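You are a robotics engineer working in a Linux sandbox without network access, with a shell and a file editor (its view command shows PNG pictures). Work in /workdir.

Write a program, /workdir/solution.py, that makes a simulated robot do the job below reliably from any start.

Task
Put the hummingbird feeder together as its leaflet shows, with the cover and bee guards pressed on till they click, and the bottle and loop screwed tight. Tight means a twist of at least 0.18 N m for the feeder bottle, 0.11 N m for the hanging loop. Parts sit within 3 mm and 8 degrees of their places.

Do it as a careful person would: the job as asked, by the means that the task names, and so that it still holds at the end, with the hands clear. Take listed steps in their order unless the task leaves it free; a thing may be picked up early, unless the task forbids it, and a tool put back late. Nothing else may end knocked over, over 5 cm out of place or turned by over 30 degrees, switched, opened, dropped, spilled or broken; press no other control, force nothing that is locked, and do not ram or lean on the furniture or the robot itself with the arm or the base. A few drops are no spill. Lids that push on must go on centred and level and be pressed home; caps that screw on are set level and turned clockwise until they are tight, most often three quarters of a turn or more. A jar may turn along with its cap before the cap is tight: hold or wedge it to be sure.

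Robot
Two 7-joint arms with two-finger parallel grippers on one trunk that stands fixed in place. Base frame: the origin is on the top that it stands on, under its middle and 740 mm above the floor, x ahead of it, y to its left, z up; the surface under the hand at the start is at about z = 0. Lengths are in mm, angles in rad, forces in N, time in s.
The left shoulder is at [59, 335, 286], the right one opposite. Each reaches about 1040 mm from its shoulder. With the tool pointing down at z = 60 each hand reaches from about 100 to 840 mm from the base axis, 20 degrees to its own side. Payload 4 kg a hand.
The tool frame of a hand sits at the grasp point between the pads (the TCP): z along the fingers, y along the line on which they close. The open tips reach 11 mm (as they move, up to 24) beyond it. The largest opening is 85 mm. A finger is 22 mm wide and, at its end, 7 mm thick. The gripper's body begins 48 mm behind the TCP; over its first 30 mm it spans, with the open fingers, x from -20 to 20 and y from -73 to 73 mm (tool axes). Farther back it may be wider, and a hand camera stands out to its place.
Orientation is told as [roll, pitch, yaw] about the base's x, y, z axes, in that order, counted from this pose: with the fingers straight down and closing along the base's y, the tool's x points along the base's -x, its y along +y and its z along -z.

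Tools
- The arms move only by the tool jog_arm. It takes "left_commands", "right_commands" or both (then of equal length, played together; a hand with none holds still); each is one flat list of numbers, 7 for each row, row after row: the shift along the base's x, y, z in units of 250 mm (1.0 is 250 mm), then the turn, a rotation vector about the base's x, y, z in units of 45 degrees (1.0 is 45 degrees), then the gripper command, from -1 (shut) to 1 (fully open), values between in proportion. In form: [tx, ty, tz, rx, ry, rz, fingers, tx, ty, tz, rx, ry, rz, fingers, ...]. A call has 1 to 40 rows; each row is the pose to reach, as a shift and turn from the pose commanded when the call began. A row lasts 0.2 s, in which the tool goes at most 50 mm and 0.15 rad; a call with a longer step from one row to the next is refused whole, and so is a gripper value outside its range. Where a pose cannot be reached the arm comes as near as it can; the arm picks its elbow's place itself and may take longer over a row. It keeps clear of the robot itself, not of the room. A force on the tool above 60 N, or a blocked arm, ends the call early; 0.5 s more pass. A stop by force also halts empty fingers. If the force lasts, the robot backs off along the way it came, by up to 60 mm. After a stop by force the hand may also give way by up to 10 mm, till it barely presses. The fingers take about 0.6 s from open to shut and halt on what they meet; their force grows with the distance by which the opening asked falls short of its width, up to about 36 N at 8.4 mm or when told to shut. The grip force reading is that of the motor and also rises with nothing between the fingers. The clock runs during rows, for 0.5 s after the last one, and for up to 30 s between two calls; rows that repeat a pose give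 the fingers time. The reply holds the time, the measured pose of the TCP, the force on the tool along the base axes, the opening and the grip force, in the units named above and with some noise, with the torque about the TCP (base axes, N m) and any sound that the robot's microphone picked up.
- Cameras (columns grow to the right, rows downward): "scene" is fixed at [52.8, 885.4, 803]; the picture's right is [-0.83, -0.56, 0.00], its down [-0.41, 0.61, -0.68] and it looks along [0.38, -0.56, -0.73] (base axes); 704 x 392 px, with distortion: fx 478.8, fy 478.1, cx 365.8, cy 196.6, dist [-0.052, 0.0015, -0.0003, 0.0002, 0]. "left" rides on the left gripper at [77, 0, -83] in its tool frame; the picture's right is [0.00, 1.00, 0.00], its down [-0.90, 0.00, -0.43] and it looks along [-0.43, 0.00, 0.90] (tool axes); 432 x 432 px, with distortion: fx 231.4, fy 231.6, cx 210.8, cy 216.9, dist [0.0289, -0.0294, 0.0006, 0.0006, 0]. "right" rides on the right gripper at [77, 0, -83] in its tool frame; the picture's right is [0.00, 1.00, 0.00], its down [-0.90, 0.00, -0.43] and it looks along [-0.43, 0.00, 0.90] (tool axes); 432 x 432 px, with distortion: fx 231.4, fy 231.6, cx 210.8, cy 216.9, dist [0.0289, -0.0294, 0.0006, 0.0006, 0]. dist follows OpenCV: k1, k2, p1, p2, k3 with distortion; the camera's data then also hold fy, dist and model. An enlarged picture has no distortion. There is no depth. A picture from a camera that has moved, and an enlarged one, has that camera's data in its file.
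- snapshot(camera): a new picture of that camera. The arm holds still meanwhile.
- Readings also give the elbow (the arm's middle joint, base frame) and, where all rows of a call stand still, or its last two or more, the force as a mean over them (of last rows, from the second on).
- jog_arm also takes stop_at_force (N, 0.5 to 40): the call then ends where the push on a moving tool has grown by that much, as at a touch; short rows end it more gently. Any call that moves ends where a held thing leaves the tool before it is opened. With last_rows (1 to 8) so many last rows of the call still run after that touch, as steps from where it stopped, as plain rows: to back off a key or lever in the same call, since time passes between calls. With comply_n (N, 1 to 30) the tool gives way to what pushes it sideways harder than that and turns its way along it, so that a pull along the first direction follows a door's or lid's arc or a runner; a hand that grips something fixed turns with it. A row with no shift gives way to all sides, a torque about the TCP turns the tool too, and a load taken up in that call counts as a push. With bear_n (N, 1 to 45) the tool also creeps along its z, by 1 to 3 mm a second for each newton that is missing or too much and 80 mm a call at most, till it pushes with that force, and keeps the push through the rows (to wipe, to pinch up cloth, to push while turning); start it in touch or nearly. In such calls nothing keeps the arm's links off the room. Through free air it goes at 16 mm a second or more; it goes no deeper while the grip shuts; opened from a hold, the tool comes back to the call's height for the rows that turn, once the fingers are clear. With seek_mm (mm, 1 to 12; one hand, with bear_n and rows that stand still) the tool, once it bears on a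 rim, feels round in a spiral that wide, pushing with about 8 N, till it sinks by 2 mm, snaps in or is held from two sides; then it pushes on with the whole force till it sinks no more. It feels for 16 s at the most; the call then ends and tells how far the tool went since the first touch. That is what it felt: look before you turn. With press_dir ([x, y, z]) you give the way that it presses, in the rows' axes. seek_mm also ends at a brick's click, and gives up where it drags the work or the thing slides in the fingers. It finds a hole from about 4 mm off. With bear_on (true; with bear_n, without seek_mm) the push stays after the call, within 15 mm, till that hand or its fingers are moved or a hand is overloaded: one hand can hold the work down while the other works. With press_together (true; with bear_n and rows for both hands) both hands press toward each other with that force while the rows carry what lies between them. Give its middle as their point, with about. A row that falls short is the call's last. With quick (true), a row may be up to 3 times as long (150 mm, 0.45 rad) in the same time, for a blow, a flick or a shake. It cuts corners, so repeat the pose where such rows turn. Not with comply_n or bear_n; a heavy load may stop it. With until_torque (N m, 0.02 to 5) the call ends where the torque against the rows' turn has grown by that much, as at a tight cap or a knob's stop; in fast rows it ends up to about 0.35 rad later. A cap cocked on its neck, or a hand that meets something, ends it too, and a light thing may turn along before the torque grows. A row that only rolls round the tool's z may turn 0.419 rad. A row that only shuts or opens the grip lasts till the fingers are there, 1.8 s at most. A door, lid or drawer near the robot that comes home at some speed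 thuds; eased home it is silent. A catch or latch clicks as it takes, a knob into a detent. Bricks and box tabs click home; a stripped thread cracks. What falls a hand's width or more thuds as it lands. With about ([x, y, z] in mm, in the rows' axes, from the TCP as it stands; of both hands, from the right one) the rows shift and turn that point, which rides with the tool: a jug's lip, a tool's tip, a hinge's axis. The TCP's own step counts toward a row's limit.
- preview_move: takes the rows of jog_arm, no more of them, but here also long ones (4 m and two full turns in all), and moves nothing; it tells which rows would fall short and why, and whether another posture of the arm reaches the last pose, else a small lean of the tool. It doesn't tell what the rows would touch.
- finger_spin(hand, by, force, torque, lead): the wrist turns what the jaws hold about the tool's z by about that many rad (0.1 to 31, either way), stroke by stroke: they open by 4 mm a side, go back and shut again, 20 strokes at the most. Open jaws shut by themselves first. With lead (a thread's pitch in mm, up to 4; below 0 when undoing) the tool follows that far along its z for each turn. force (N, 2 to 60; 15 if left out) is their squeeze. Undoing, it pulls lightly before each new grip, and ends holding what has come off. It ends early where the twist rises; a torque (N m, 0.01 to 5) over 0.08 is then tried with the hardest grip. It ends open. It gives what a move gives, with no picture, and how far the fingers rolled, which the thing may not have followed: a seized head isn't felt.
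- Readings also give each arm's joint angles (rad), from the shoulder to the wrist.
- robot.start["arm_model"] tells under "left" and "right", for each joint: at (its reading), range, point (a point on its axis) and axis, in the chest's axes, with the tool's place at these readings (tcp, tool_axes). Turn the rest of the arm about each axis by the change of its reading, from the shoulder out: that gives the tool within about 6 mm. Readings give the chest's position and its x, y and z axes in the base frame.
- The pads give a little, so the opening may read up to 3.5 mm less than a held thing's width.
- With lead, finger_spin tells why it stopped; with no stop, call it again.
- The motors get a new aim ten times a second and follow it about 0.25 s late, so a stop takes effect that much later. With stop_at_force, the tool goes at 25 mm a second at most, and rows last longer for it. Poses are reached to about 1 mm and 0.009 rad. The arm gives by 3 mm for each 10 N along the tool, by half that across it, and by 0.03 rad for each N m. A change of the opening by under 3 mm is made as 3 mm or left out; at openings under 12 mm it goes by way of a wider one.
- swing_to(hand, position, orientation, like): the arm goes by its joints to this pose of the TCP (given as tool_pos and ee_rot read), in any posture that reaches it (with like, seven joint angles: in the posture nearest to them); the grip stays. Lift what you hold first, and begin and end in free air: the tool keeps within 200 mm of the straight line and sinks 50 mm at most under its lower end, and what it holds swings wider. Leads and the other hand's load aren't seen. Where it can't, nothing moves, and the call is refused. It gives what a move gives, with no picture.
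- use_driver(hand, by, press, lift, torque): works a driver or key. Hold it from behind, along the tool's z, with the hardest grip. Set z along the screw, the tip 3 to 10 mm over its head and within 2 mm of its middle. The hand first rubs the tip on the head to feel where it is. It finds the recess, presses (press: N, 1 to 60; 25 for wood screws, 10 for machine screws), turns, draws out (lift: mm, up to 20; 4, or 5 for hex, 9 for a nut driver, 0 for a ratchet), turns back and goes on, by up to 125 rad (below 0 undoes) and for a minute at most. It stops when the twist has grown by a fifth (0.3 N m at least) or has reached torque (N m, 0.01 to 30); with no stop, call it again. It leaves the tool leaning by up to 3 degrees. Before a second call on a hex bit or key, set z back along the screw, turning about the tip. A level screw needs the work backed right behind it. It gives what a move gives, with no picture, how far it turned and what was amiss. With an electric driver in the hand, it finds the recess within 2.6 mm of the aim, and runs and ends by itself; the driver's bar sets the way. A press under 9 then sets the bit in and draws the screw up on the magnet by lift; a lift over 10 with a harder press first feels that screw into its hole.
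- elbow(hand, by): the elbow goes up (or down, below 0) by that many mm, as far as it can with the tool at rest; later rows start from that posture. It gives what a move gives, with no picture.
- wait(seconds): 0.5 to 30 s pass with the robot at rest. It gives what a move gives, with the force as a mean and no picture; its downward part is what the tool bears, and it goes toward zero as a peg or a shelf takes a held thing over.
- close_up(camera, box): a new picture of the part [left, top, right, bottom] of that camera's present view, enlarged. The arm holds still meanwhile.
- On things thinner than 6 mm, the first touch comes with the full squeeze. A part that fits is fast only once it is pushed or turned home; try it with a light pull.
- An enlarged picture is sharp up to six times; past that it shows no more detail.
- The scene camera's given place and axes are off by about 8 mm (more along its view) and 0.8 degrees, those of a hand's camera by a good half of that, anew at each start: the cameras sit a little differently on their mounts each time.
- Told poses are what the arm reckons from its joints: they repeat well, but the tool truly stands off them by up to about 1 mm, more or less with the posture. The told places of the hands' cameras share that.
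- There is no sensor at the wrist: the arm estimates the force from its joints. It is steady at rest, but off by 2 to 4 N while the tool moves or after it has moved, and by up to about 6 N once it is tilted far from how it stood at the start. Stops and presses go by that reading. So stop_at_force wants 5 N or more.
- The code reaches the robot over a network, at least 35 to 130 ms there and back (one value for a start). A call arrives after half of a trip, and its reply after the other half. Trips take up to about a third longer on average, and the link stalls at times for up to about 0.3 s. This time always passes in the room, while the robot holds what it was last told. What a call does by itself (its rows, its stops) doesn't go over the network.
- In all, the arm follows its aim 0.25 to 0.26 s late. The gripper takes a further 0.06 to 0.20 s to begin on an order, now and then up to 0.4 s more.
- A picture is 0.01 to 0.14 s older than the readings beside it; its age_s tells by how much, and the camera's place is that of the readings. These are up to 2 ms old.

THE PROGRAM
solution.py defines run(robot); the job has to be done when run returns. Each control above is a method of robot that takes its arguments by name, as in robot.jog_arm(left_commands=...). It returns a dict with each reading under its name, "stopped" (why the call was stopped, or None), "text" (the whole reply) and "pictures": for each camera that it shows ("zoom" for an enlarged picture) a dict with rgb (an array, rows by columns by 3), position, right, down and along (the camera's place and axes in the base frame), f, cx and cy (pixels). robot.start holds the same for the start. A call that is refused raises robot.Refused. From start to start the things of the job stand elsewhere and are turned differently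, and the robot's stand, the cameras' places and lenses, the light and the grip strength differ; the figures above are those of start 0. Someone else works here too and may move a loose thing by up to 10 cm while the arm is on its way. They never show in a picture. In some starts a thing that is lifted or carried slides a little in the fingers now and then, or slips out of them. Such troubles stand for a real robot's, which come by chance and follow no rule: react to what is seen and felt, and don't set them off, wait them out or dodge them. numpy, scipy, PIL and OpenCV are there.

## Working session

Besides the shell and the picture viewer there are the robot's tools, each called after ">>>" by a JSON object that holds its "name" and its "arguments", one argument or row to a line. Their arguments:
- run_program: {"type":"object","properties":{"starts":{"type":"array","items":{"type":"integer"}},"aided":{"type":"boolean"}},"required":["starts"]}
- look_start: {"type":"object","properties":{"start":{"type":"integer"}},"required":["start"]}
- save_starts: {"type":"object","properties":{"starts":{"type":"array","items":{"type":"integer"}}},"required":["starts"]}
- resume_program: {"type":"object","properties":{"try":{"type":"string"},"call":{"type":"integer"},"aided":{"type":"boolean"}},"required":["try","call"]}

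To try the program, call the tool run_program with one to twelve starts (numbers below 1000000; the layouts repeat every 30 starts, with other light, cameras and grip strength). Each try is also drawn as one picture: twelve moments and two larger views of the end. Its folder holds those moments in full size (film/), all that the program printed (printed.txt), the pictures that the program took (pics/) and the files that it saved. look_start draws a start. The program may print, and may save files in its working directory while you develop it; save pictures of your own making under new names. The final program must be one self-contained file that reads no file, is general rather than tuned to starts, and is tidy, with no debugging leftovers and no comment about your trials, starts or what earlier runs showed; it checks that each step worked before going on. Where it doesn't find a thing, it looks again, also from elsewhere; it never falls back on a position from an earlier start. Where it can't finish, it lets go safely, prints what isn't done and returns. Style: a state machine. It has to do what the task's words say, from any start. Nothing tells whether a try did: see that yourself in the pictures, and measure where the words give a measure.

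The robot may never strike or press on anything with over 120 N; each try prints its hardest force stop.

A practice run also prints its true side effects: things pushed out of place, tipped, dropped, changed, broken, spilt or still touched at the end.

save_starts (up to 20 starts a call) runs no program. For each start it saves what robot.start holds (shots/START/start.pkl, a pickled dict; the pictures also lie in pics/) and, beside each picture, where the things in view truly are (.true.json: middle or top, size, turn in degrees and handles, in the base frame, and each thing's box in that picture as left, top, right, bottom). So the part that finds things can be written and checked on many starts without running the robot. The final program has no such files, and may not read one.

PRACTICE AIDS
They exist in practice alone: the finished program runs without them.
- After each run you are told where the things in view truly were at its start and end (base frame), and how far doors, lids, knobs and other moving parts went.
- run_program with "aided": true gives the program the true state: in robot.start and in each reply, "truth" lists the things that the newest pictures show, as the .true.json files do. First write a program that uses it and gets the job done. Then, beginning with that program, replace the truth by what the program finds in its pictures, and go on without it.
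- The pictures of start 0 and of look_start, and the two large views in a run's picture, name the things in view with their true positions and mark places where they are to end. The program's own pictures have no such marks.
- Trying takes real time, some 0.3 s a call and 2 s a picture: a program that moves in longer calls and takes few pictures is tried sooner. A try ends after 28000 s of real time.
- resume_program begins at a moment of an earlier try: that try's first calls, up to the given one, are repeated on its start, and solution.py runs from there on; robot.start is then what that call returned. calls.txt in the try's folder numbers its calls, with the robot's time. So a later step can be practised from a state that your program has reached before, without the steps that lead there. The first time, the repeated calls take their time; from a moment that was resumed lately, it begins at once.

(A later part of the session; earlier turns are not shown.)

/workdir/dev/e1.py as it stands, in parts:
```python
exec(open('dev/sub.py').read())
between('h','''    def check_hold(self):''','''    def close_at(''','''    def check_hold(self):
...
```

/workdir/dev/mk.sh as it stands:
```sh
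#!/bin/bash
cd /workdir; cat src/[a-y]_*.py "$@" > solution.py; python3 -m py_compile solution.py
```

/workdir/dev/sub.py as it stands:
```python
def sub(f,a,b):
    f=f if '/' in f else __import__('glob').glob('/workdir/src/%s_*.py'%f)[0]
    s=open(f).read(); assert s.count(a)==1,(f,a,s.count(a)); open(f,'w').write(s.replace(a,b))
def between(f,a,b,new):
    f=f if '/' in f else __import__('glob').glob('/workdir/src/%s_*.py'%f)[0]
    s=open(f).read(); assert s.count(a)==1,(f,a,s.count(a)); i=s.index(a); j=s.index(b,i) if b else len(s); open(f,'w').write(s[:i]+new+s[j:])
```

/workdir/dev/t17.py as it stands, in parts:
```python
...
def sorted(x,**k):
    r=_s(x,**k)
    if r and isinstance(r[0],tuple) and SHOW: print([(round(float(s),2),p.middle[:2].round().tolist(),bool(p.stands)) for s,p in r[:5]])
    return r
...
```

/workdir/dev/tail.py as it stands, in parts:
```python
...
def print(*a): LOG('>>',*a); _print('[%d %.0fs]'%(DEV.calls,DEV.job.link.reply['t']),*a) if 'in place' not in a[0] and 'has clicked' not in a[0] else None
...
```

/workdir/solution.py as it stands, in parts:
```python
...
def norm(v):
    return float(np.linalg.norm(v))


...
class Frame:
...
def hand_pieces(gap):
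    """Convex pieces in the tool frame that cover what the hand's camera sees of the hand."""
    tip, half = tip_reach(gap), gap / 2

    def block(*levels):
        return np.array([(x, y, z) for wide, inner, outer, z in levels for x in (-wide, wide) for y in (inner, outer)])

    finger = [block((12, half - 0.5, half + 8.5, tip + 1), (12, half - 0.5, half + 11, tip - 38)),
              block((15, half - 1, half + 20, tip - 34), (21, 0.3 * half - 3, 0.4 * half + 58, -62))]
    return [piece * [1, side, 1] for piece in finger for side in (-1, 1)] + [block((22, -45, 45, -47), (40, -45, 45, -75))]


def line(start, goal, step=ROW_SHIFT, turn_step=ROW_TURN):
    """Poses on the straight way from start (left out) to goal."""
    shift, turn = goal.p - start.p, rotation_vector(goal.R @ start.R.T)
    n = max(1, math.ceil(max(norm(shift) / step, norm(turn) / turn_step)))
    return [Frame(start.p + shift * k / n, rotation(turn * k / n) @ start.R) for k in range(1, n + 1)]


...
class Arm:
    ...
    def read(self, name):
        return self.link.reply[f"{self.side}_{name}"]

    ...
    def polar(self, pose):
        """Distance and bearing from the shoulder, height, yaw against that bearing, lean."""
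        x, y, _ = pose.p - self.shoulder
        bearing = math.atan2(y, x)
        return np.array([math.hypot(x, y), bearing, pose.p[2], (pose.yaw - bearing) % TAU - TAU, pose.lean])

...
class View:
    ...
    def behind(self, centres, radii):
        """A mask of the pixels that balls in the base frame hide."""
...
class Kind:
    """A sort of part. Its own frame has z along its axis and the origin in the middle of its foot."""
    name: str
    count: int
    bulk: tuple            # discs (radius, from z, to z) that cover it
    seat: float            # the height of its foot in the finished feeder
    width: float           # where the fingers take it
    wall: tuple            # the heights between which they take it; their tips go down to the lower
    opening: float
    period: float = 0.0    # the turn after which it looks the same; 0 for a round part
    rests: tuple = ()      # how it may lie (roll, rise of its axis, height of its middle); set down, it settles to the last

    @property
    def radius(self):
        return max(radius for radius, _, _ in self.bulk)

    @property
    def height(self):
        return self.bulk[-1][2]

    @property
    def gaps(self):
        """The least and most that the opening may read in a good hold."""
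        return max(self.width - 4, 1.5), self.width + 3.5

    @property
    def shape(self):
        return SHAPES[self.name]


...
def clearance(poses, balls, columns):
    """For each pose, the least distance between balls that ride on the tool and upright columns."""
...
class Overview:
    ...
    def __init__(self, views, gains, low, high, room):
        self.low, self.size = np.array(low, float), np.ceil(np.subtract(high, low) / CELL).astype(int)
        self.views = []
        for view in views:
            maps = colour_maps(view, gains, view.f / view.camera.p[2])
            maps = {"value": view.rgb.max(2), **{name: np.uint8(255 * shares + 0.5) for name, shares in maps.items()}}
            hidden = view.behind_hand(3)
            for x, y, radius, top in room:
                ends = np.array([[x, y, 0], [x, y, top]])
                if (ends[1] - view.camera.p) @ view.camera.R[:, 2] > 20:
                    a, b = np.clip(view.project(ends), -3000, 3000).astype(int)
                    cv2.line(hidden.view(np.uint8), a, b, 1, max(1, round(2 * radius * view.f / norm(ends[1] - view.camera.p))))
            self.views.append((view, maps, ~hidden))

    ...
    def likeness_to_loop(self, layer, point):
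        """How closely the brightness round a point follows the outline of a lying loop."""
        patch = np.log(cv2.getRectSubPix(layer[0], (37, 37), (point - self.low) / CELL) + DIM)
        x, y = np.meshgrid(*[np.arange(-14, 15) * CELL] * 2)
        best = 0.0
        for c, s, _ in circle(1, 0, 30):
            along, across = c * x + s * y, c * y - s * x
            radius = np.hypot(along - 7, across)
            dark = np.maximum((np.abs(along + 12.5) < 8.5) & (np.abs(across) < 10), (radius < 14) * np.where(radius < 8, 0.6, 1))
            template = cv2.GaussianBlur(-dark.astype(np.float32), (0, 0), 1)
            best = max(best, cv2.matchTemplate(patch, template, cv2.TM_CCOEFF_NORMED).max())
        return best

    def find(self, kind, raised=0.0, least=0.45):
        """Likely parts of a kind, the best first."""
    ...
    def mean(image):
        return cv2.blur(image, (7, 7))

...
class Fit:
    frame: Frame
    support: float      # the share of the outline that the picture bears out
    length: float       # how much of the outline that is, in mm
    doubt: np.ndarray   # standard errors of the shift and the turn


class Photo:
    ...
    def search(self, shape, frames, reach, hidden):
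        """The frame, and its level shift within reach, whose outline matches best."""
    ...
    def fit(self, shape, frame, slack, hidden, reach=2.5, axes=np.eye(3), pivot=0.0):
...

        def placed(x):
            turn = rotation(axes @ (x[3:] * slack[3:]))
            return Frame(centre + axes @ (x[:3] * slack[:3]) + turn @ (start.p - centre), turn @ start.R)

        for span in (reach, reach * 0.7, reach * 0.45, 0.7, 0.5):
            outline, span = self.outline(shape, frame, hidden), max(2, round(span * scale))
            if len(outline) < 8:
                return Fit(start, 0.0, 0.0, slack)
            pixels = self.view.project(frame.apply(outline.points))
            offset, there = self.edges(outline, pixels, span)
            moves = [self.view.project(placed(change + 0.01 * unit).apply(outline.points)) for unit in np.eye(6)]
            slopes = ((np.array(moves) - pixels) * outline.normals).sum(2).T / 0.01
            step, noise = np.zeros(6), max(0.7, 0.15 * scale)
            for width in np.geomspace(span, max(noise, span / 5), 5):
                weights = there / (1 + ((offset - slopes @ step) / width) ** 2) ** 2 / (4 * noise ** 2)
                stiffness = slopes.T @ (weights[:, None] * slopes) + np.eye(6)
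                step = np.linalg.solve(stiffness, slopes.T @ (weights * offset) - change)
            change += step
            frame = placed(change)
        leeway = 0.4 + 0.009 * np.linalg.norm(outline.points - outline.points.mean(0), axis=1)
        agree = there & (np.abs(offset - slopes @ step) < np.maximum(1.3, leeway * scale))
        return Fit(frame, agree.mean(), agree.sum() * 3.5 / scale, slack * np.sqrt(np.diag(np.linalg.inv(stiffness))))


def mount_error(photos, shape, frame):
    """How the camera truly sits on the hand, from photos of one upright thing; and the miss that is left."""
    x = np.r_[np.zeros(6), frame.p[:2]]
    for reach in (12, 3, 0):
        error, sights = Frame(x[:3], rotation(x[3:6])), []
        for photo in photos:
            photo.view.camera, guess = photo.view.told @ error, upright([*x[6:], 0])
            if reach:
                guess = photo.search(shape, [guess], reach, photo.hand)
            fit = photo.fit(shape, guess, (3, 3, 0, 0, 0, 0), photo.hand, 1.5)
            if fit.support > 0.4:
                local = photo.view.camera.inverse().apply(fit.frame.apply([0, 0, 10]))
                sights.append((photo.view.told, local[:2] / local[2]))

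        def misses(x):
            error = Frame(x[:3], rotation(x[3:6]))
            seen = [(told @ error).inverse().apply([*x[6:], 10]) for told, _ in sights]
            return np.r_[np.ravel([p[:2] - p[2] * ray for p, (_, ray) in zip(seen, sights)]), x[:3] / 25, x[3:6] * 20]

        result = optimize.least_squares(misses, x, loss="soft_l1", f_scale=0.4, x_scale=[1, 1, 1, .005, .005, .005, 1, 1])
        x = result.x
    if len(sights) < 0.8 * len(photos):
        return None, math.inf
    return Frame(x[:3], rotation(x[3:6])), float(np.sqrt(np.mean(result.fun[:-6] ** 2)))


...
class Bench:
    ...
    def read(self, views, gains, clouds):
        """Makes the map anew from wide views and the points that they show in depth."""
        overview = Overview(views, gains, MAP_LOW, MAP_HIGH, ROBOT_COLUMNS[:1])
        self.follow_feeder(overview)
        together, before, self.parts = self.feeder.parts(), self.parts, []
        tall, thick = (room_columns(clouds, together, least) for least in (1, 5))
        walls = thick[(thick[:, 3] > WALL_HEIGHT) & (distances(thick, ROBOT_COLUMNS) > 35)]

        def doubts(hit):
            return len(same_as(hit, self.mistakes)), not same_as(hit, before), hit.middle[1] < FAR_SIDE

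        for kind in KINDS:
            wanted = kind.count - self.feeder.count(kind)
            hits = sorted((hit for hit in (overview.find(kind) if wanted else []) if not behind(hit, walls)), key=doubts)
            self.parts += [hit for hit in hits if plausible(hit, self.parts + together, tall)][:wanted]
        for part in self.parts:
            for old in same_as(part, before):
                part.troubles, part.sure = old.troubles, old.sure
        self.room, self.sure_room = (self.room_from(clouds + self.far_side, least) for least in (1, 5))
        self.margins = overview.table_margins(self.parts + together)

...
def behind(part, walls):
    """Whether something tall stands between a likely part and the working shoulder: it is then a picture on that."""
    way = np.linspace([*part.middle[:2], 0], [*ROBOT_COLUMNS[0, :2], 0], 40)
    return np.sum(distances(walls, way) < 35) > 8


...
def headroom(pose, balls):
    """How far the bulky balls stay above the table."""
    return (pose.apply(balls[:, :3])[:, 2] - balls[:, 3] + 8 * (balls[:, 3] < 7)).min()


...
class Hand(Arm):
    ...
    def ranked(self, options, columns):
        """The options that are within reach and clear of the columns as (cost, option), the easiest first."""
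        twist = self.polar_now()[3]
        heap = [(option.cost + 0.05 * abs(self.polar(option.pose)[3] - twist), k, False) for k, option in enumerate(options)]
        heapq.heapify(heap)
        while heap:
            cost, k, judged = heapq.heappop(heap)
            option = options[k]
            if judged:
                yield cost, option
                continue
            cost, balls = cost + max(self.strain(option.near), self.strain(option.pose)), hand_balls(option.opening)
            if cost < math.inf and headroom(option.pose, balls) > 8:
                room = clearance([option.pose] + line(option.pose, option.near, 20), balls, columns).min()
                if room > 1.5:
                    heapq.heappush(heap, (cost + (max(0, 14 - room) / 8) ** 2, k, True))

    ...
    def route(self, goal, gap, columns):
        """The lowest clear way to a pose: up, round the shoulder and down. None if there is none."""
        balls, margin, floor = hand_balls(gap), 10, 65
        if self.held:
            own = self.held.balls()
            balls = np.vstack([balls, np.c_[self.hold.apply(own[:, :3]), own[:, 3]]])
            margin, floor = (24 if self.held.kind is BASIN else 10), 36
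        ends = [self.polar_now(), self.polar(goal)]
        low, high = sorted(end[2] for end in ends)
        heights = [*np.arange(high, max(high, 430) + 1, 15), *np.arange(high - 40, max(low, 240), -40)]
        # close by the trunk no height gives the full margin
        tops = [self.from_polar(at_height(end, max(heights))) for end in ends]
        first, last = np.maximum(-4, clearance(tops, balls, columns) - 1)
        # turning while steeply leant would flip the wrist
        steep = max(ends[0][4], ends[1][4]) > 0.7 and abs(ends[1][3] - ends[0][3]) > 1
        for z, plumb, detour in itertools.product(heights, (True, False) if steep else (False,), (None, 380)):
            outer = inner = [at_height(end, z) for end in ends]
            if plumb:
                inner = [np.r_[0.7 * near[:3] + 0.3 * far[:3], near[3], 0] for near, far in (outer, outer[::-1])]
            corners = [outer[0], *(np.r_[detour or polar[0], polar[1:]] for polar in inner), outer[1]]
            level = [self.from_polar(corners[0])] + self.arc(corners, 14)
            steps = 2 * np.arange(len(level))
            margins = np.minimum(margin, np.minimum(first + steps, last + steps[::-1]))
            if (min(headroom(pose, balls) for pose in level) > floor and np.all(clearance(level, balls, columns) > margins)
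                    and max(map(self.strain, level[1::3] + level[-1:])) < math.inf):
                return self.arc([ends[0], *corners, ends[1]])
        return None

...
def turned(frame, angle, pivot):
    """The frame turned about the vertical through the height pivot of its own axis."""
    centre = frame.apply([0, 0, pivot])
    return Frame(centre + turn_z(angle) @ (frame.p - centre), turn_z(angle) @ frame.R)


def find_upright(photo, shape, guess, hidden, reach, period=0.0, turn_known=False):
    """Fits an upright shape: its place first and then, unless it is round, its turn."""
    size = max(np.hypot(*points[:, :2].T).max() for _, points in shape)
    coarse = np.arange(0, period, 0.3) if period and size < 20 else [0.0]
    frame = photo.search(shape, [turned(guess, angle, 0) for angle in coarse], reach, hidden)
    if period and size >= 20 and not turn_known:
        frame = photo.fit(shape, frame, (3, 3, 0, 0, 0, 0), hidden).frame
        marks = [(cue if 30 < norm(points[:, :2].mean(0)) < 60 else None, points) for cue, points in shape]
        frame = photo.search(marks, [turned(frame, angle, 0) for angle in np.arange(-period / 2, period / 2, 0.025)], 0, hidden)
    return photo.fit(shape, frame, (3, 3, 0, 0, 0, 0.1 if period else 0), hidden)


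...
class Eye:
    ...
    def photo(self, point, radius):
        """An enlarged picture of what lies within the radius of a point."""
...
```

```bash
cd /workdir && cat src/j_job.py
```

```text
# --------------------------------------------------------------------------- the job

PARKING = tool_pose([250, -650, 430], -1.6)
NECK_GAP, NECK_TOP = 29.0, 50.0    # at this opening the fingertips stand on the rim of the cover's neck
BRACE_OPENING = 26.0
MOST_TROUBLES, MOST_BUMPS, MOST_MISSES, MOST_ROUNDS = 30, 2, 7, 90


class State(Enum):
    START = auto()
    SURVEY = auto()
    CALIBRATE = auto()
    CHOOSE = auto()
    CLEAR_WAY = auto()
    FETCH = auto()
    LAY_BASIN = auto()
    MOUNT = auto()
    PRESS = auto()
    SCREW = auto()
    TIGHTEN = auto()
    CONFIRM = auto()
    RECOVER = auto()
    FINISH = auto()
    DONE = auto()


def hops(step):
    """Level shifts to try: none at first, then rings round that."""
    rings = [circle(k * step, 0, 6 * k) @ turn_z(0.5 * k) for k in (1, 2)]
    return np.vstack([np.zeros(3), *rings])


def brace_pose(guard, bearing):
    """The tool pose that takes a mounted bee guard from outside, over the rim of its flower."""
    pose = tool_pose([0, 0, 0], bearing, math.radians(60))
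    return pose.moved(guard + UP * 5.5 - 2.5 * heading(bearing) - pose.R @ [-10, 0, tip_reach(GUARD.width)])


class Job:
    """The state machine. Each state is a method that returns the next state."""

    def __init__(self, robot):
        self.link, self.bench = Link(robot), Bench()
        self.feeder = self.bench.feeder
        self.hand, self.helper = Hand(self.link, "left", self.bench), Hand(self.link, "right", self.bench)
        self.eye = Eye(self.hand)
        self.part = None           # the loose part that is being worked on
        self.owed = None           # the state that the part last put on still has to go through
        self.brace = None          # the helper's way back while it holds the feeder
        self.pictures, self.surveys, self.calibrated = [], 0, False
        self.clicks = self.rounds = self.misses = 0
        self.troubles, self.lost = [], False

    def run(self):
        state = State.START
        while state is not State.DONE:
            try:
                state = getattr(self, state.name.lower())()
            except (Trouble, self.link.robot.Refused) as trouble:
                print(f"{state.name.lower()}: {trouble}")
                self.troubles.append(trouble)
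                if state is State.FINISH:
                    break
                bumps = sum(isinstance(each, Bumped) for each in self.troubles)
                state = State.RECOVER if len(self.troubles) < MOST_TROUBLES and bumps < MOST_BUMPS else State.FINISH
        print("not done: " + ", ".join(self.undone()) if self.undone() else "the feeder is put together")

    def undone(self):
        missing = [kind.name for kind in KINDS if self.feeder.count(kind) < kind.count]
        return missing + ([f"{self.owed.name.lower()} the {self.feeder.places[-1][0].name}"] if self.owed else [])

    # ---- states

    def start(self):
        """The helper goes out of the way, and as it goes maps the tall things on its side."""
        views = [View(picture, ORIGIN) for picture in self.helper.tour(HELPER_STATIONS)]
        self.bench.far_side = [points[(points[:, 1] < -100) & (points[:, 2] > 65)] for points in depth_clouds(views)]
        self.helper.travel(PARKING)
        return State.SURVEY

    def survey(self):
        self.pictures = self.eye.sweep(0.08 * wrap(self.surveys, 3))
        self.surveys += 1
        self.eye.study(self.pictures)
        self.lost = False
        if not self.feeder.places:
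            self.bench.site = None
        return State.CHOOSE if self.calibrated else State.CALIBRATE

    def calibrate(self):
        def awkward(guard):
            room = distances([guard.frame.p], self.bench.columns()[self.bench.columns()[:, 3] > 45])[0]
            return abs(self.hand.polar(guard.frame)[0] - 400) + 2 * max(0, 130 - room)

        for guard in sorted(self.bench.loose(GUARD), key=awkward):
            if self.eye.calibrate(guard):
                self.calibrated, self.bench.parts = True, []
                self.eye.study(self.pictures)
                return State.CHOOSE
        raise Lost("the camera could not be checked on a bee guard")

    def choose(self):
        """Picks what to do next, in the leaflet's order."""
        bench, self.rounds = self.bench, self.rounds + 1
        kind = next((kind for kind in KINDS if self.feeder.count(kind) < kind.count), None)
        if self.owed:
            return self.owed
        if kind is None or self.rounds > MOST_ROUNDS or self.misses > MOST_MISSES:
            return State.FINISH
        if not bench.loose(kind):
            self.misses += 1
            if self.misses % 3 != 2 or not bench.loose(BOTTLE) or bench.site is None:
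                raise Lost(f"no {kind.name} is in sight")
            self.part = bench.loose(BOTTLE)[0]    # it may lie over a small part
            return State.CLEAR_WAY
        if bench.site is None:
            bench.choose_site(self.hand.shoulder, self.helper.shoulder)

        def handiest(parts):
            return min(parts, key=lambda part: (part.troubles, norm(part.frame.p - bench.site)))

        self.part = handiest(bench.loose(kind))
        if bench.in_the_way(self.part):
            self.part = handiest(bench.in_the_way(self.part))
            return State.CLEAR_WAY
        return State.FETCH

    def clear_way(self):
        self.take(self.part)
        self.put_aside(stand=self.part.stands)
        return State.CHOOSE

    def fetch(self):
        """Takes the part. One that is not held as it has to go on is stood on the table and taken anew."""
        part, hand = self.part, self.hand
        self.take(part)
        if part.kind is BASIN:
            return State.LAY_BASIN
        if part.stands and (part.kind in (COVER, PERCH) or abs(hand.pose.lean) < 0.05):
            return State.MOUNT
        self.put_aside(stand=can_stand(hand.hold) or part.stands)
        return State.CHOOSE

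    def lay_basin(self):
        self.put_down([(0, upright(self.bench.site, yaw)) for yaw in YAWS])
        self.bench.parts.remove(self.part)
        self.feeder.frame = self.part.frame
        self.feeder.places.append((BASIN, ORIGIN))
        self.owed = State.CONFIRM
        return self.owed

    def mount(self):
        """Looks at the feeder past the held part, then feels the part into its place."""
        hand, feeder, kind = self.hand, self.feeder, self.part.kind
        for _ in range(3):
            option = hand.reach(self.mountings(), self.bench.columns(self.part, feeder=False))
            before = feeder.frame
            self.eye.locate_rod() if kind in (MOAT, LOOP) else self.eye.locate_feeder()
            if alike(before, feeder.frame, 10, 0.15):
                break
        place, turn = option.detail
        self.clicks = self.link.clicks
        self.insert(feeder.frame @ place @ upright([0, 0, 0], turn))
        if kind is COVER:
            feeder.frame = upright(hand.load.p * [1, 1, 0], hand.load.yaw)
        self.bench.parts.remove(self.part)
        feeder.places.append((kind, place))
        self.owed = State.SCREW if FITTINGS[kind].pitch else State.PRESS if kind in (COVER, GUARD) else State.CONFIRM
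        if kind not in (GUARD, BOTTLE, LOOP):
            hand.let_go(hand.width + 7, 50)
        return self.owed

    def press(self):
        """Presses the cover or a guard till it clicks: in the grip if it is still held, else with the fingertips."""
        hand, (kind, place) = self.hand, self.feeder.places[-1]
        gap, top = (NECK_GAP, NECK_TOP) if kind is COVER else (0, GUARD.seat + GUARD.height)
        if not hand.held:
            option = self.hover(place, top + tip_reach(gap), gap)
            self.eye.locate_feeder()
            pose = tool_pose([*(self.feeder.frame @ place).p[:2], option.pose.p[2]], option.pose.yaw)
            hand.go(pose.back(14))
            hand.feel(pose.back(-2))
        for push in (22, 34, 45, 45):
            if self.link.clicks == self.clicks:
                hand.bear(push)
        hand.let_go(kind.opening if hand.held else gap, 50)
        if self.link.clicks == self.clicks:
            raise Trouble(f"the {kind.name} has not clicked")
        print(f"the {kind.name} has clicked")
        self.owed = State.CONFIRM
        return self.owed

    def screw(self):
        """Runs the thread down, the feeder standing free, till the part sinks no more."""
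        hand, kind = self.hand, self.feeder.places[-1][0]
        per_rad = FITTINGS[kind].pitch / TAU
        self.hold_top()
        self.feeder.turn_known = False
        for strokes in range(1, 12):
            if hand.stroke < 1:
                self.wind_back()
            hand.bear(8)
            height = hand.load.p[2]
            rest = (height - kind.seat + 0.25 * strokes) / per_rad
            angle = min(hand.stroke, max(0.3, rest))
            hand.roll(-angle, bear_n=8)
            stuck = height - hand.load.p[2] < 0.3 * angle * per_rad
            if angle > rest - 0.3 or stuck and height < kind.seat + 3:
                break
        if hand.load.p[2] > kind.seat + 3:
            raise Trouble(f"the {kind.name} does not go down its thread")
        self.owed = State.TIGHTEN
        return self.owed

    def tighten(self):
        """Turns the part in small steps; the helper holds the feeder at a guard and feels the twist."""
        hand, kind = self.hand, self.feeder.places[-1][0]
        self.hold_top()
        clockwise = heading(self.hold_feeder() - PI / 2)

        def turn(angle, **options):
            hand.roll(angle, **options)
            return clockwise @ self.helper.read("mean force") * PORT_CIRCLE / 1000

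        twists, wanted = [turn(0, bear_n=15)], FITTINGS[kind].torque
        while twists[-1] - min(twists[-16:]) < wanted and twists[-1] - min(twists) < wanted + 0.12:
            if hand.stroke < 0.15:
                raise Trouble(f"the {kind.name} is not tight yet")
            twists.append(turn(-0.065 if twists[-1] > min(twists[-16:]) + 0.04 else -0.11, bear_n=15))
        twist = twists[-1] - min(twists[-16:])
        hand.ease()
        for _ in range(5):
            if turn(0.07) < twists[-1] - 0.7 * twist:
                break
        print(f"the {kind.name} is tight at {twist:.2f} N m")
        self.owed, self.feeder.turn_known = State.CONFIRM, False
        hand.let_go(kind.opening, 70)
        self.free_feeder()
        return self.owed

    def confirm(self):
        """Looks whether the part last put on sits at its place."""
        feeder, (kind, place) = self.feeder, self.feeder.places[-1]
        self.hover(place, kind.seat + kind.height + 25, max(self.hand.gap, 40))
        photo = self.eye.locate_feeder()
        self.owed = None
        if kind in (PERCH, FLOWER, MOAT) and not self.eye.sees_in_place(photo, kind, place):
            feeder.places.pop()
            raise Lost(f"the {kind.name} is not at its place")
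        self.bench.site = feeder.frame.p
        print(f"the {kind.name} is in place")
        return State.CHOOSE

    def recover(self):
        """Makes safe; looks anew if a part is lost, or if even the sure things on the map bar the way."""
        trouble = self.troubles[-1]
        self.lost |= isinstance(trouble, Lost) or isinstance(trouble, Blocked) and not self.bench.forget_specks()
        if self.part:
            self.part.troubles += 1
            barred = self.lost and isinstance(trouble, Blocked) and self.part.troubles > 2
            if (barred or isinstance(trouble, Bumped)) and not self.part.sure:
                self.bench.mistakes.append(self.part)
        self.make_safe()
        return State.SURVEY if self.lost else State.CHOOSE

    def finish(self):
        self.make_safe()
        self.hand.rise(max(0.0, 320 - self.hand.pose.p[2]))
        return State.DONE

    # ---- what the states are made of

    def make_safe(self):
        """Lets go of the feeder, and lays down a loose part that is still held."""
        hand = self.hand
        if hand.held in self.bench.parts:
            with suppress(Blocked):
                self.put_aside(stand=hand.held.stands)
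        if hand.held in self.bench.parts:
            with suppress(Blocked):
                self.put_down([(0, hand.held.frame)])
        if hand.held in self.bench.parts:
            hand.feel(hand.aim.moved(-UP * max(2.0, hand.load.p[2] - hand.held.frame.p[2])))
            self.lost = True
        if hand.held or hand.asked == 0:
            hand.let_go(hand.gap + 14, 70)
        self.free_feeder()

    def take(self, part):
        """Looks at the part from near by till the plan stands, then grips it."""
        hand, chosen = self.hand, None
        columns = self.bench.columns(part, feeder=part in self.bench.parts)
        for _ in range(5):
            from_above = part.kind in SMALL_KINDS and not part.stands    # its grasps give too flat a view
            options = grasps(part) if chosen else lookouts(part) + ([] if from_above else grasps(part))
            for option in options if chosen and not from_above else []:
                option.cost += 2 * (not alike(option.pose, chosen.pose, 30, 0.2))
            option = hand.reach(options, columns)
            if chosen and (from_above or alike(option.pose, chosen.pose, 12, 0.2)):
                return hand.grip(part, option.pose, option.detail)
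            chosen = option
            self.eye.locate(part)
        raise Trouble(f"no steady plan to take the {part.kind.name}")

    def put_down(self, frames):
        """Sets the held part on the table in the easiest of these frames (cost, frame)."""
        hand, part = self.hand, self.hand.held
        poses = [(cost, frame @ hand.hold.inverse(), frame) for cost, frame in frames]
        opening = max(part.opening, hand.width + 12)
        option = hand.reach([Option(cost, pose.moved(UP * 50), pose.moved(UP * 3), opening, frame)
                             for cost, pose, frame in poses])
        hand.go(option.pose.moved(UP * 19))
        hand.feel(option.pose.moved(-UP * 7), 6, 2)
        hand.check_hold()
        part.frame = Frame(np.r_[hand.load.p[:2], option.detail.p[2]], option.detail.R)
        hand.let_go(opening, 45)

    def put_aside(self, stand):
        """Sets the held part on a free spot: upright, or lying so that it can be stood up from there."""
        hand, part, kind = self.hand, self.hand.held, self.hand.held.kind
        spots = self.bench.free_spots(hand.shoulder, part, kind.radius if stand else kind.height / 2)
        if stand:
            return self.put_down([(cost, upright(point, yaw)) for cost, point in spots for yaw in YAWS[::2]])
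        (x, y, _), columns, frames = hand.hold.R[2], self.bench.columns(part), []
        rest = lying(kind, part.middle, 0, (-math.atan2(y, x), *kind.rests[0][1:])) if part.upside_down else part.frame
        for (cost, point), turn in itertools.product(spots[::5], YAWS[::2]):
            laid = Part(kind, turned(rest, turn, kind.height / 2).moved(point - part.middle * [1, 1, 0]))
            settled = Part(kind, lying(kind, point, laid.bearing, kind.rests[-1]))
            direct = [Option(cost, pose.back(60), pose, opening)
                      for cost, pose, opening, _ in lying_grasps(settled) if cost < DETOUR]
            frames.append((cost + min(DETOUR, hand.least_cost(direct, columns)), laid.frame))
        return self.put_down(frames)

    def mountings(self):
        """Options to put the held part on, each with its place on the feeder and its turn there."""
        hand, feeder, kind = self.hand, self.feeder, self.part.kind
        fitting, tool, options = FITTINGS[kind], hand.hold.inverse(), []
        above = max(part.columns()[:, 3].max() for part in feeder.parts()) + (45 if kind is COVER else 16) - kind.seat
        for place in feeder.open_places(kind):
            if kind is PERCH:
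                turns = np.arange(4) * PI / 2
            elif kind.count > 1:
                turns = math.atan2(place.p[1], place.p[0]) - tool.yaw + np.array([0, PI])
            else:
                turns = YAWS
            for turn in turns:
                pose = feeder.frame @ place @ upright([0, 0, 0], turn) @ tool
                near = pose.moved(UP * above + fitting.aside * heading(pose.yaw))
                cost = abs(hand.polar(pose)[3] - FIRST_TWIST + 0.2) if fitting.pitch else 0
                options.append(Option(cost, near, pose, kind.opening, (place, turn)))
        return options

    def insert(self, seat):
        """Lowers the held part toward its seat; where it lands on a rim, tries again a little to each side."""
        hand, kind = self.hand, self.part.kind
        fitting = FITTINGS[kind]

        def pose(height, shift):
            return seat.moved(UP * (height - kind.seat) + shift) @ hand.hold.inverse()

        way = [pose(hand.load.p[2], 0)] * 2
        for shift in hops(fitting.hop):
            way = line(hand.aim, way[0]) + line(way[0], pose(fitting.rim + 4, shift))
            hand.follow(way + way[-1:])
            hand.feel(pose(fitting.goal, shift), 6, 1.5)
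            hand.check_hold()
            if hand.load.p[2] < fitting.caught:
                return
            way = [Frame(np.r_[hand.aim.p[:2], hand.pose.p[2] + 3], hand.aim.R)]
        hand.rise(25)
        raise Trouble(f"the {kind.name} does not go into its place")

    def hover(self, place, height, gap):
        """Goes with the fingers straight down over a place on the feeder, from where the TCP can sink to the height."""
        point = np.r_[(self.feeder.frame @ place).p[:2], height]
        poses = [tool_pose(point, yaw) for yaw in [self.hand.aim.yaw, *YAWS]]
        options = [Option(0.5 * abs(wrap(pose.yaw - poses[0].yaw)), pose.back(35), pose, gap) for pose in poses]
        return self.hand.reach(options, self.bench.columns(feeder=False))

    def hold_top(self):
        """Takes the bottle or loop on the feeder again, if the hand has let go of it."""
        if not self.hand.held:
            self.take(self.feeder.parts()[-1])

    def wind_back(self):
        """Takes the part anew with the wrist turned back; the loop's ring allows only half turns."""
        angle, period = FIRST_TWIST - self.hand.polar_now()[3], self.hand.held.kind.period
        angle = angle // period * period if period else angle
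        if angle > 0.3:
            self.hand.regrip(angle)

    def hold_feeder(self):
        """The helper takes a bee guard, which is first turned its way; tells the guard's bearing."""
        hand, helper, feeder = self.hand, self.helper, self.feeder
        columns, spins = self.bench.columns(feeder=False), np.arange(12) * PI / 24
        for attempt in range(6):
            if hand.stroke < 2.8:
                self.wind_back()
            feeder.frame, feeder.turn_known = upright(hand.load.p * [1, 1, 0], feeder.frame.yaw), False
            self.eye.locate_feeder()
            other_arm = [[*feeder.frame.p[:2], 100, 700]]
            costs = {spin: helper.least_cost(self.braces(spin), columns) + (0.7 + attempt) * (spin > 0) + 0.2 * spin
                     for spin in spins}
            spin = next((spin for spin in sorted(spins, key=costs.get)
                         if helper.plan(self.braces(spin), columns, other_arm)), None)
            if spin is None:
                break
            if spin == 0:
                option = helper.reach(self.braces(0), columns, other_arm)
                self.brace = option.near
                helper.close_at(option.pose, GUARD.gaps, GUARD.name)
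                return option.detail
            hand.roll(-spin, bear_n=8)
        raise Blocked("the right hand cannot get at the feeder")

    def braces(self, spin):
        """The helper's options to take a guard once the feeder has turned clockwise by spin."""
        frame, options = self.feeder.frame, []
        for bearing in frame.yaw - spin + np.arange(4) * PI / 2:
            pose = brace_pose(frame.p + PORT_CIRCLE * heading(bearing) + UP * GUARD.seat, bearing)
            crowding = max(0.0, -math.cos(bearing - self.hand.polar(frame)[1]))
            options.append(Option(3 * crowding, pose.back(110), pose, BRACE_OPENING, bearing))
        return options

    def free_feeder(self):
        if self.brace:
            self.helper.fingers(BRACE_OPENING)
            self.helper.go(self.brace)
            self.brace = None
            self.helper.travel(PARKING)


def run(robot):
    Job(robot).run()
```

```bash
cd /workdir && cp -r src dev/src_047 && cat > /tmp/tidy.py <<'EOF'
exec(open('dev/sub.py').read())
sub('b', """    return [piece * [1, side, 1] for piece in finger for side in (-1, 1)] + [block((22, -45, 45, -47), (40, -45, 45, -75))]
""", """    body = block((22, -45, 45, -47), (40, -45, 45, -75))
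    return [piece * [1, side, 1] for piece in finger for side in (-1, 1)] + [body]
""")
sub('d', """    rests: tuple = ()      # how it may lie (roll, rise of its axis, height of its middle); set down, it settles to the last
""", """    rests: tuple = ()      # how it may lie (roll, rise of its axis, height of its middle); it settles to the last
""")
sub('e', """                    cv2.line(hidden.view(np.uint8), a, b, 1, max(1, round(2 * radius * view.f / norm(ends[1] - view.camera.p))))
""", """                    thickness = max(1, round(2 * radius * view.f / norm(ends[1] - view.camera.p)))
                    cv2.line(hidden.view(np.uint8), a, b, 1, thickness)
""")
sub('e', """            dark = np.maximum((np.abs(along + 12.5) < 8.5) & (np.abs(across) < 10), (radius < 14) * np.where(radius < 8, 0.6, 1))
""", """            nut = (np.abs(along + 12.5) < 8.5) & (np.abs(across) < 10)
            dark = np.maximum(nut, (radius < 14) * np.where(radius < 8, 0.6, 1))
""")
sub('f', """        result = optimize.least_squares(misses, x, loss="soft_l1", f_scale=0.4, x_scale=[1, 1, 1, .005, .005, .005, 1, 1])
""", """        result = optimize.least_squares(misses, x, loss="soft_l1", f_scale=0.4, x_scale=[1] * 3 + [0.005] * 3 + [1] * 2)
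""")
sub('g', """            hits = sorted((hit for hit in (overview.find(kind) if wanted else []) if not behind(hit, walls)), key=doubts)
""", """            hits = sorted((hit for hit in overview.find(kind) if not behind(hit, walls)), key=doubts) if wanted else []
""")
sub('h', """        heap = [(option.cost + 0.05 * abs(self.polar(option.pose)[3] - twist), k, False) for k, option in enumerate(options)]
""", """        heap = [(option.cost + 0.05 * abs(self.polar(option.pose)[3] - twist), k, False)
                for k, option in enumerate(options)]
""")
sub('h', """            if (min(headroom(pose, balls) for pose in level) > floor and np.all(clearance(level, balls, columns) > margins)
""", """            if (min(headroom(pose, balls) for pose in level) > floor
                    and np.all(clearance(level, balls, columns) > margins)
""")
sub('i', """        frame = photo.search(marks, [turned(frame, angle, 0) for angle in np.arange(-period / 2, period / 2, 0.025)], 0, hidden)
""", """        frames = [turned(frame, angle, 0) for angle in np.arange(-period / 2, period / 2, 0.025)]
        frame = photo.search(marks, frames, 0, hidden)
""")
EOF
python /tmp/tidy.py && dev/mk.sh && awk 'length>120{print FILENAME": "FNR": "length}' solution.py; cat > /tmp/lint.py <<'EOF'
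import ast,re,collections
s=open('/workdir/solution.py').read()
t=ast.parse(s)
words=collections.Counter(re.findall(r'[A-Za-z_]\w*',s))
for n in ast.walk(t):
    names=[]
    if isinstance(n,(ast.FunctionDef,ast.ClassDef)): names=[n.name]
    elif isinstance(n,ast.Name) and isinstance(n.ctx,ast.Store): names=[n.id]
    elif isinstance(n,ast.Attribute) and isinstance(n.ctx,ast.Store): names=[n.attr]
    elif isinstance(n,ast.alias): names=[n.asname or n.name]
    elif isinstance(n,ast.arg): names=[n.arg]
    for k in names:
        if words[k]<2: print('once',k,getattr(n,'lineno',0))
# unused locals/args
for f in ast.walk(t):
    if isinstance(f,ast.FunctionDef):
        loads={n.id for n in ast.walk(f) if isinstance(n,ast.Name) and isinstance(n.ctx,ast.Load)}
        st={n.id for n in ast.walk(f) if isinstance(n,ast.Name) and isinstance(n.ctx,ast.Store)}|{a.arg for a in f.args.args}
        u=st-loads-{'_','self'}
        if u: print('unused',f.name,f.lineno,u)
# attrs stored never loaded
al={n.attr for n in ast.walk(t) if isinstance(n,ast.Attribute) and isinstance(n.ctx,ast.Load)}
as_={n.attr for n in ast.walk(t) if isinstance(n,ast.Attribute) and isinstance(n.ctx,ast.Store)}
print('attr',as_-al)
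for c in ast.walk(t):
    if isinstance(c,ast.ClassDef):
        for b in c.body:
            if isinstance(b,ast.AnnAssign) and b.target.id not in al: print('field',c.name,b.target.id)
            if isinstance(b,ast.FunctionDef) and b.name not in al and not b.name.startswith('__'): print('method',c.name,b.name)
L=s.split('\n')
for i,l in enumerate(L):
    if l.startswith('# -----'): print(i+1,[x=='' for x in L[i-3:i]],L[i+1]=='',l[-30:])
print(re.findall(r'\n\n\n\n',s))
EOF
python /tmp/lint.py; grep -n "open(\|truth\|pickle\|imwrite" solution.py | head
```

```text
once __matmul__ 84
once __len__ 859
once survey 1709
once choose 1730
once clear_way 1756
once fetch 1761
once lay_basin 1772
once mount 1780
once press 1801
once screw 1821
once confirm 1869
once recover 1882
once finish 1894
once doubt 868
attr set()
field Fit doubt
method Job survey
method Job choose
method Job clear_way
method Job fetch
method Job lay_basin
method Job mount
method Job press
method Job screw
method Job tighten
method Job confirm
method Job recover
method Job finish
41 [False, True, True] True --------------------- geometry
122 [False, True, True] True ---------------------- the arm
370 [False, True, True] True --------------------- pictures
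471 [False, True, True] True -------------------- the parts
652 [False, True, True] True ---- finding things from above
847 [False, True, True] True  fitting outlines to a picture
1025 [False, True, True] True ------------ what stands where
1206 [False, True, True] True --------------- planning moves
1486 [False, True, True] True ---------------------- looking
1629 [False, True, True] True ---------------------- the job
[]
```

```bash
cd /workdir && cat > /tmp/tidy2.py <<'EOF'
exec(open('dev/sub.py').read())
sub('f', """    doubt: np.ndarray   # standard errors of the shift and the turn
""", "")
sub('f', "return Fit(start, 0.0, 0.0, slack)", "return Fit(start, 0.0, 0.0)")
sub('f', "return Fit(frame, agree.mean(), agree.sum() * 3.5 / scale, slack * np.sqrt(np.diag(np.linalg.inv(stiffness))))", "return Fit(frame, agree.mean(), agree.sum() * 3.5 / scale)")
sub('j', """            except (Trouble, self.link.robot.Refused) as trouble:
""", """            except (Trouble, self.link.robot.Refused, ValueError) as trouble:    # the last: a sum without a solution
""")
EOF
python /tmp/tidy2.py; sed -i 's/    # the last: a sum without a solution/    # ValueError: geometry without a solution/' src/j_job.py; grep -n "doubt" dev/tail.py | head -3; dev/mk.sh && awk 'length>120{print FILENAME": "FNR": "length}' solution.py; grep -n "ValueError" solution.py; python -c "import solution; print(solution.run)"; tail -5 solution.py; md5sum solution.py
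```

```text
51:        LOG('   fit',txt,'reach',reach,r.frame.p,'moved',r.frame.p-guess.p,'yaw %.1f'%math.degrees(r.frame.yaw),'doubt %.2f %.2f %.3f'%tuple(r.doubt[[0,1,5]]),'%.1fs'%(time.time()-t))
solution.py: 1686: 122
1686:            except (Trouble, self.link.robot.Refused, ValueError) as trouble:    # ValueError: geometry without a solution
<function run at 0x7f3623c84e00>
            self.helper.travel(PARKING)


def run(robot):
    Job(robot).run()
ebeb58927306d903cf15c5b7fa138f39  solution.py
```

```bash
cd /workdir && sed -i 's/    # ValueError: geometry without a solution/    # ValueError: no solution to a fit/' src/j_job.py && sed -i "51s/,'doubt %.2f %.2f %.3f'%tuple(r.doubt\[\[0,1,5\]\])//" dev/tail.py && sed -n 51p dev/tail.py && dev/mk.sh && awk 'length>120{print FILENAME": "FNR": "length}' solution.py; md5sum solution.py; cp solution.py dev/clean_049.py
```

```text
        LOG('   fit',txt,'reach',reach,r.frame.p,'moved',r.frame.p-guess.p,'yaw %.1f'%math.degrees(r.frame.yaw),'%.1fs'%(time.time()-t))
7e9c5089b830aba33ba3408ddf934910  solution.py
```

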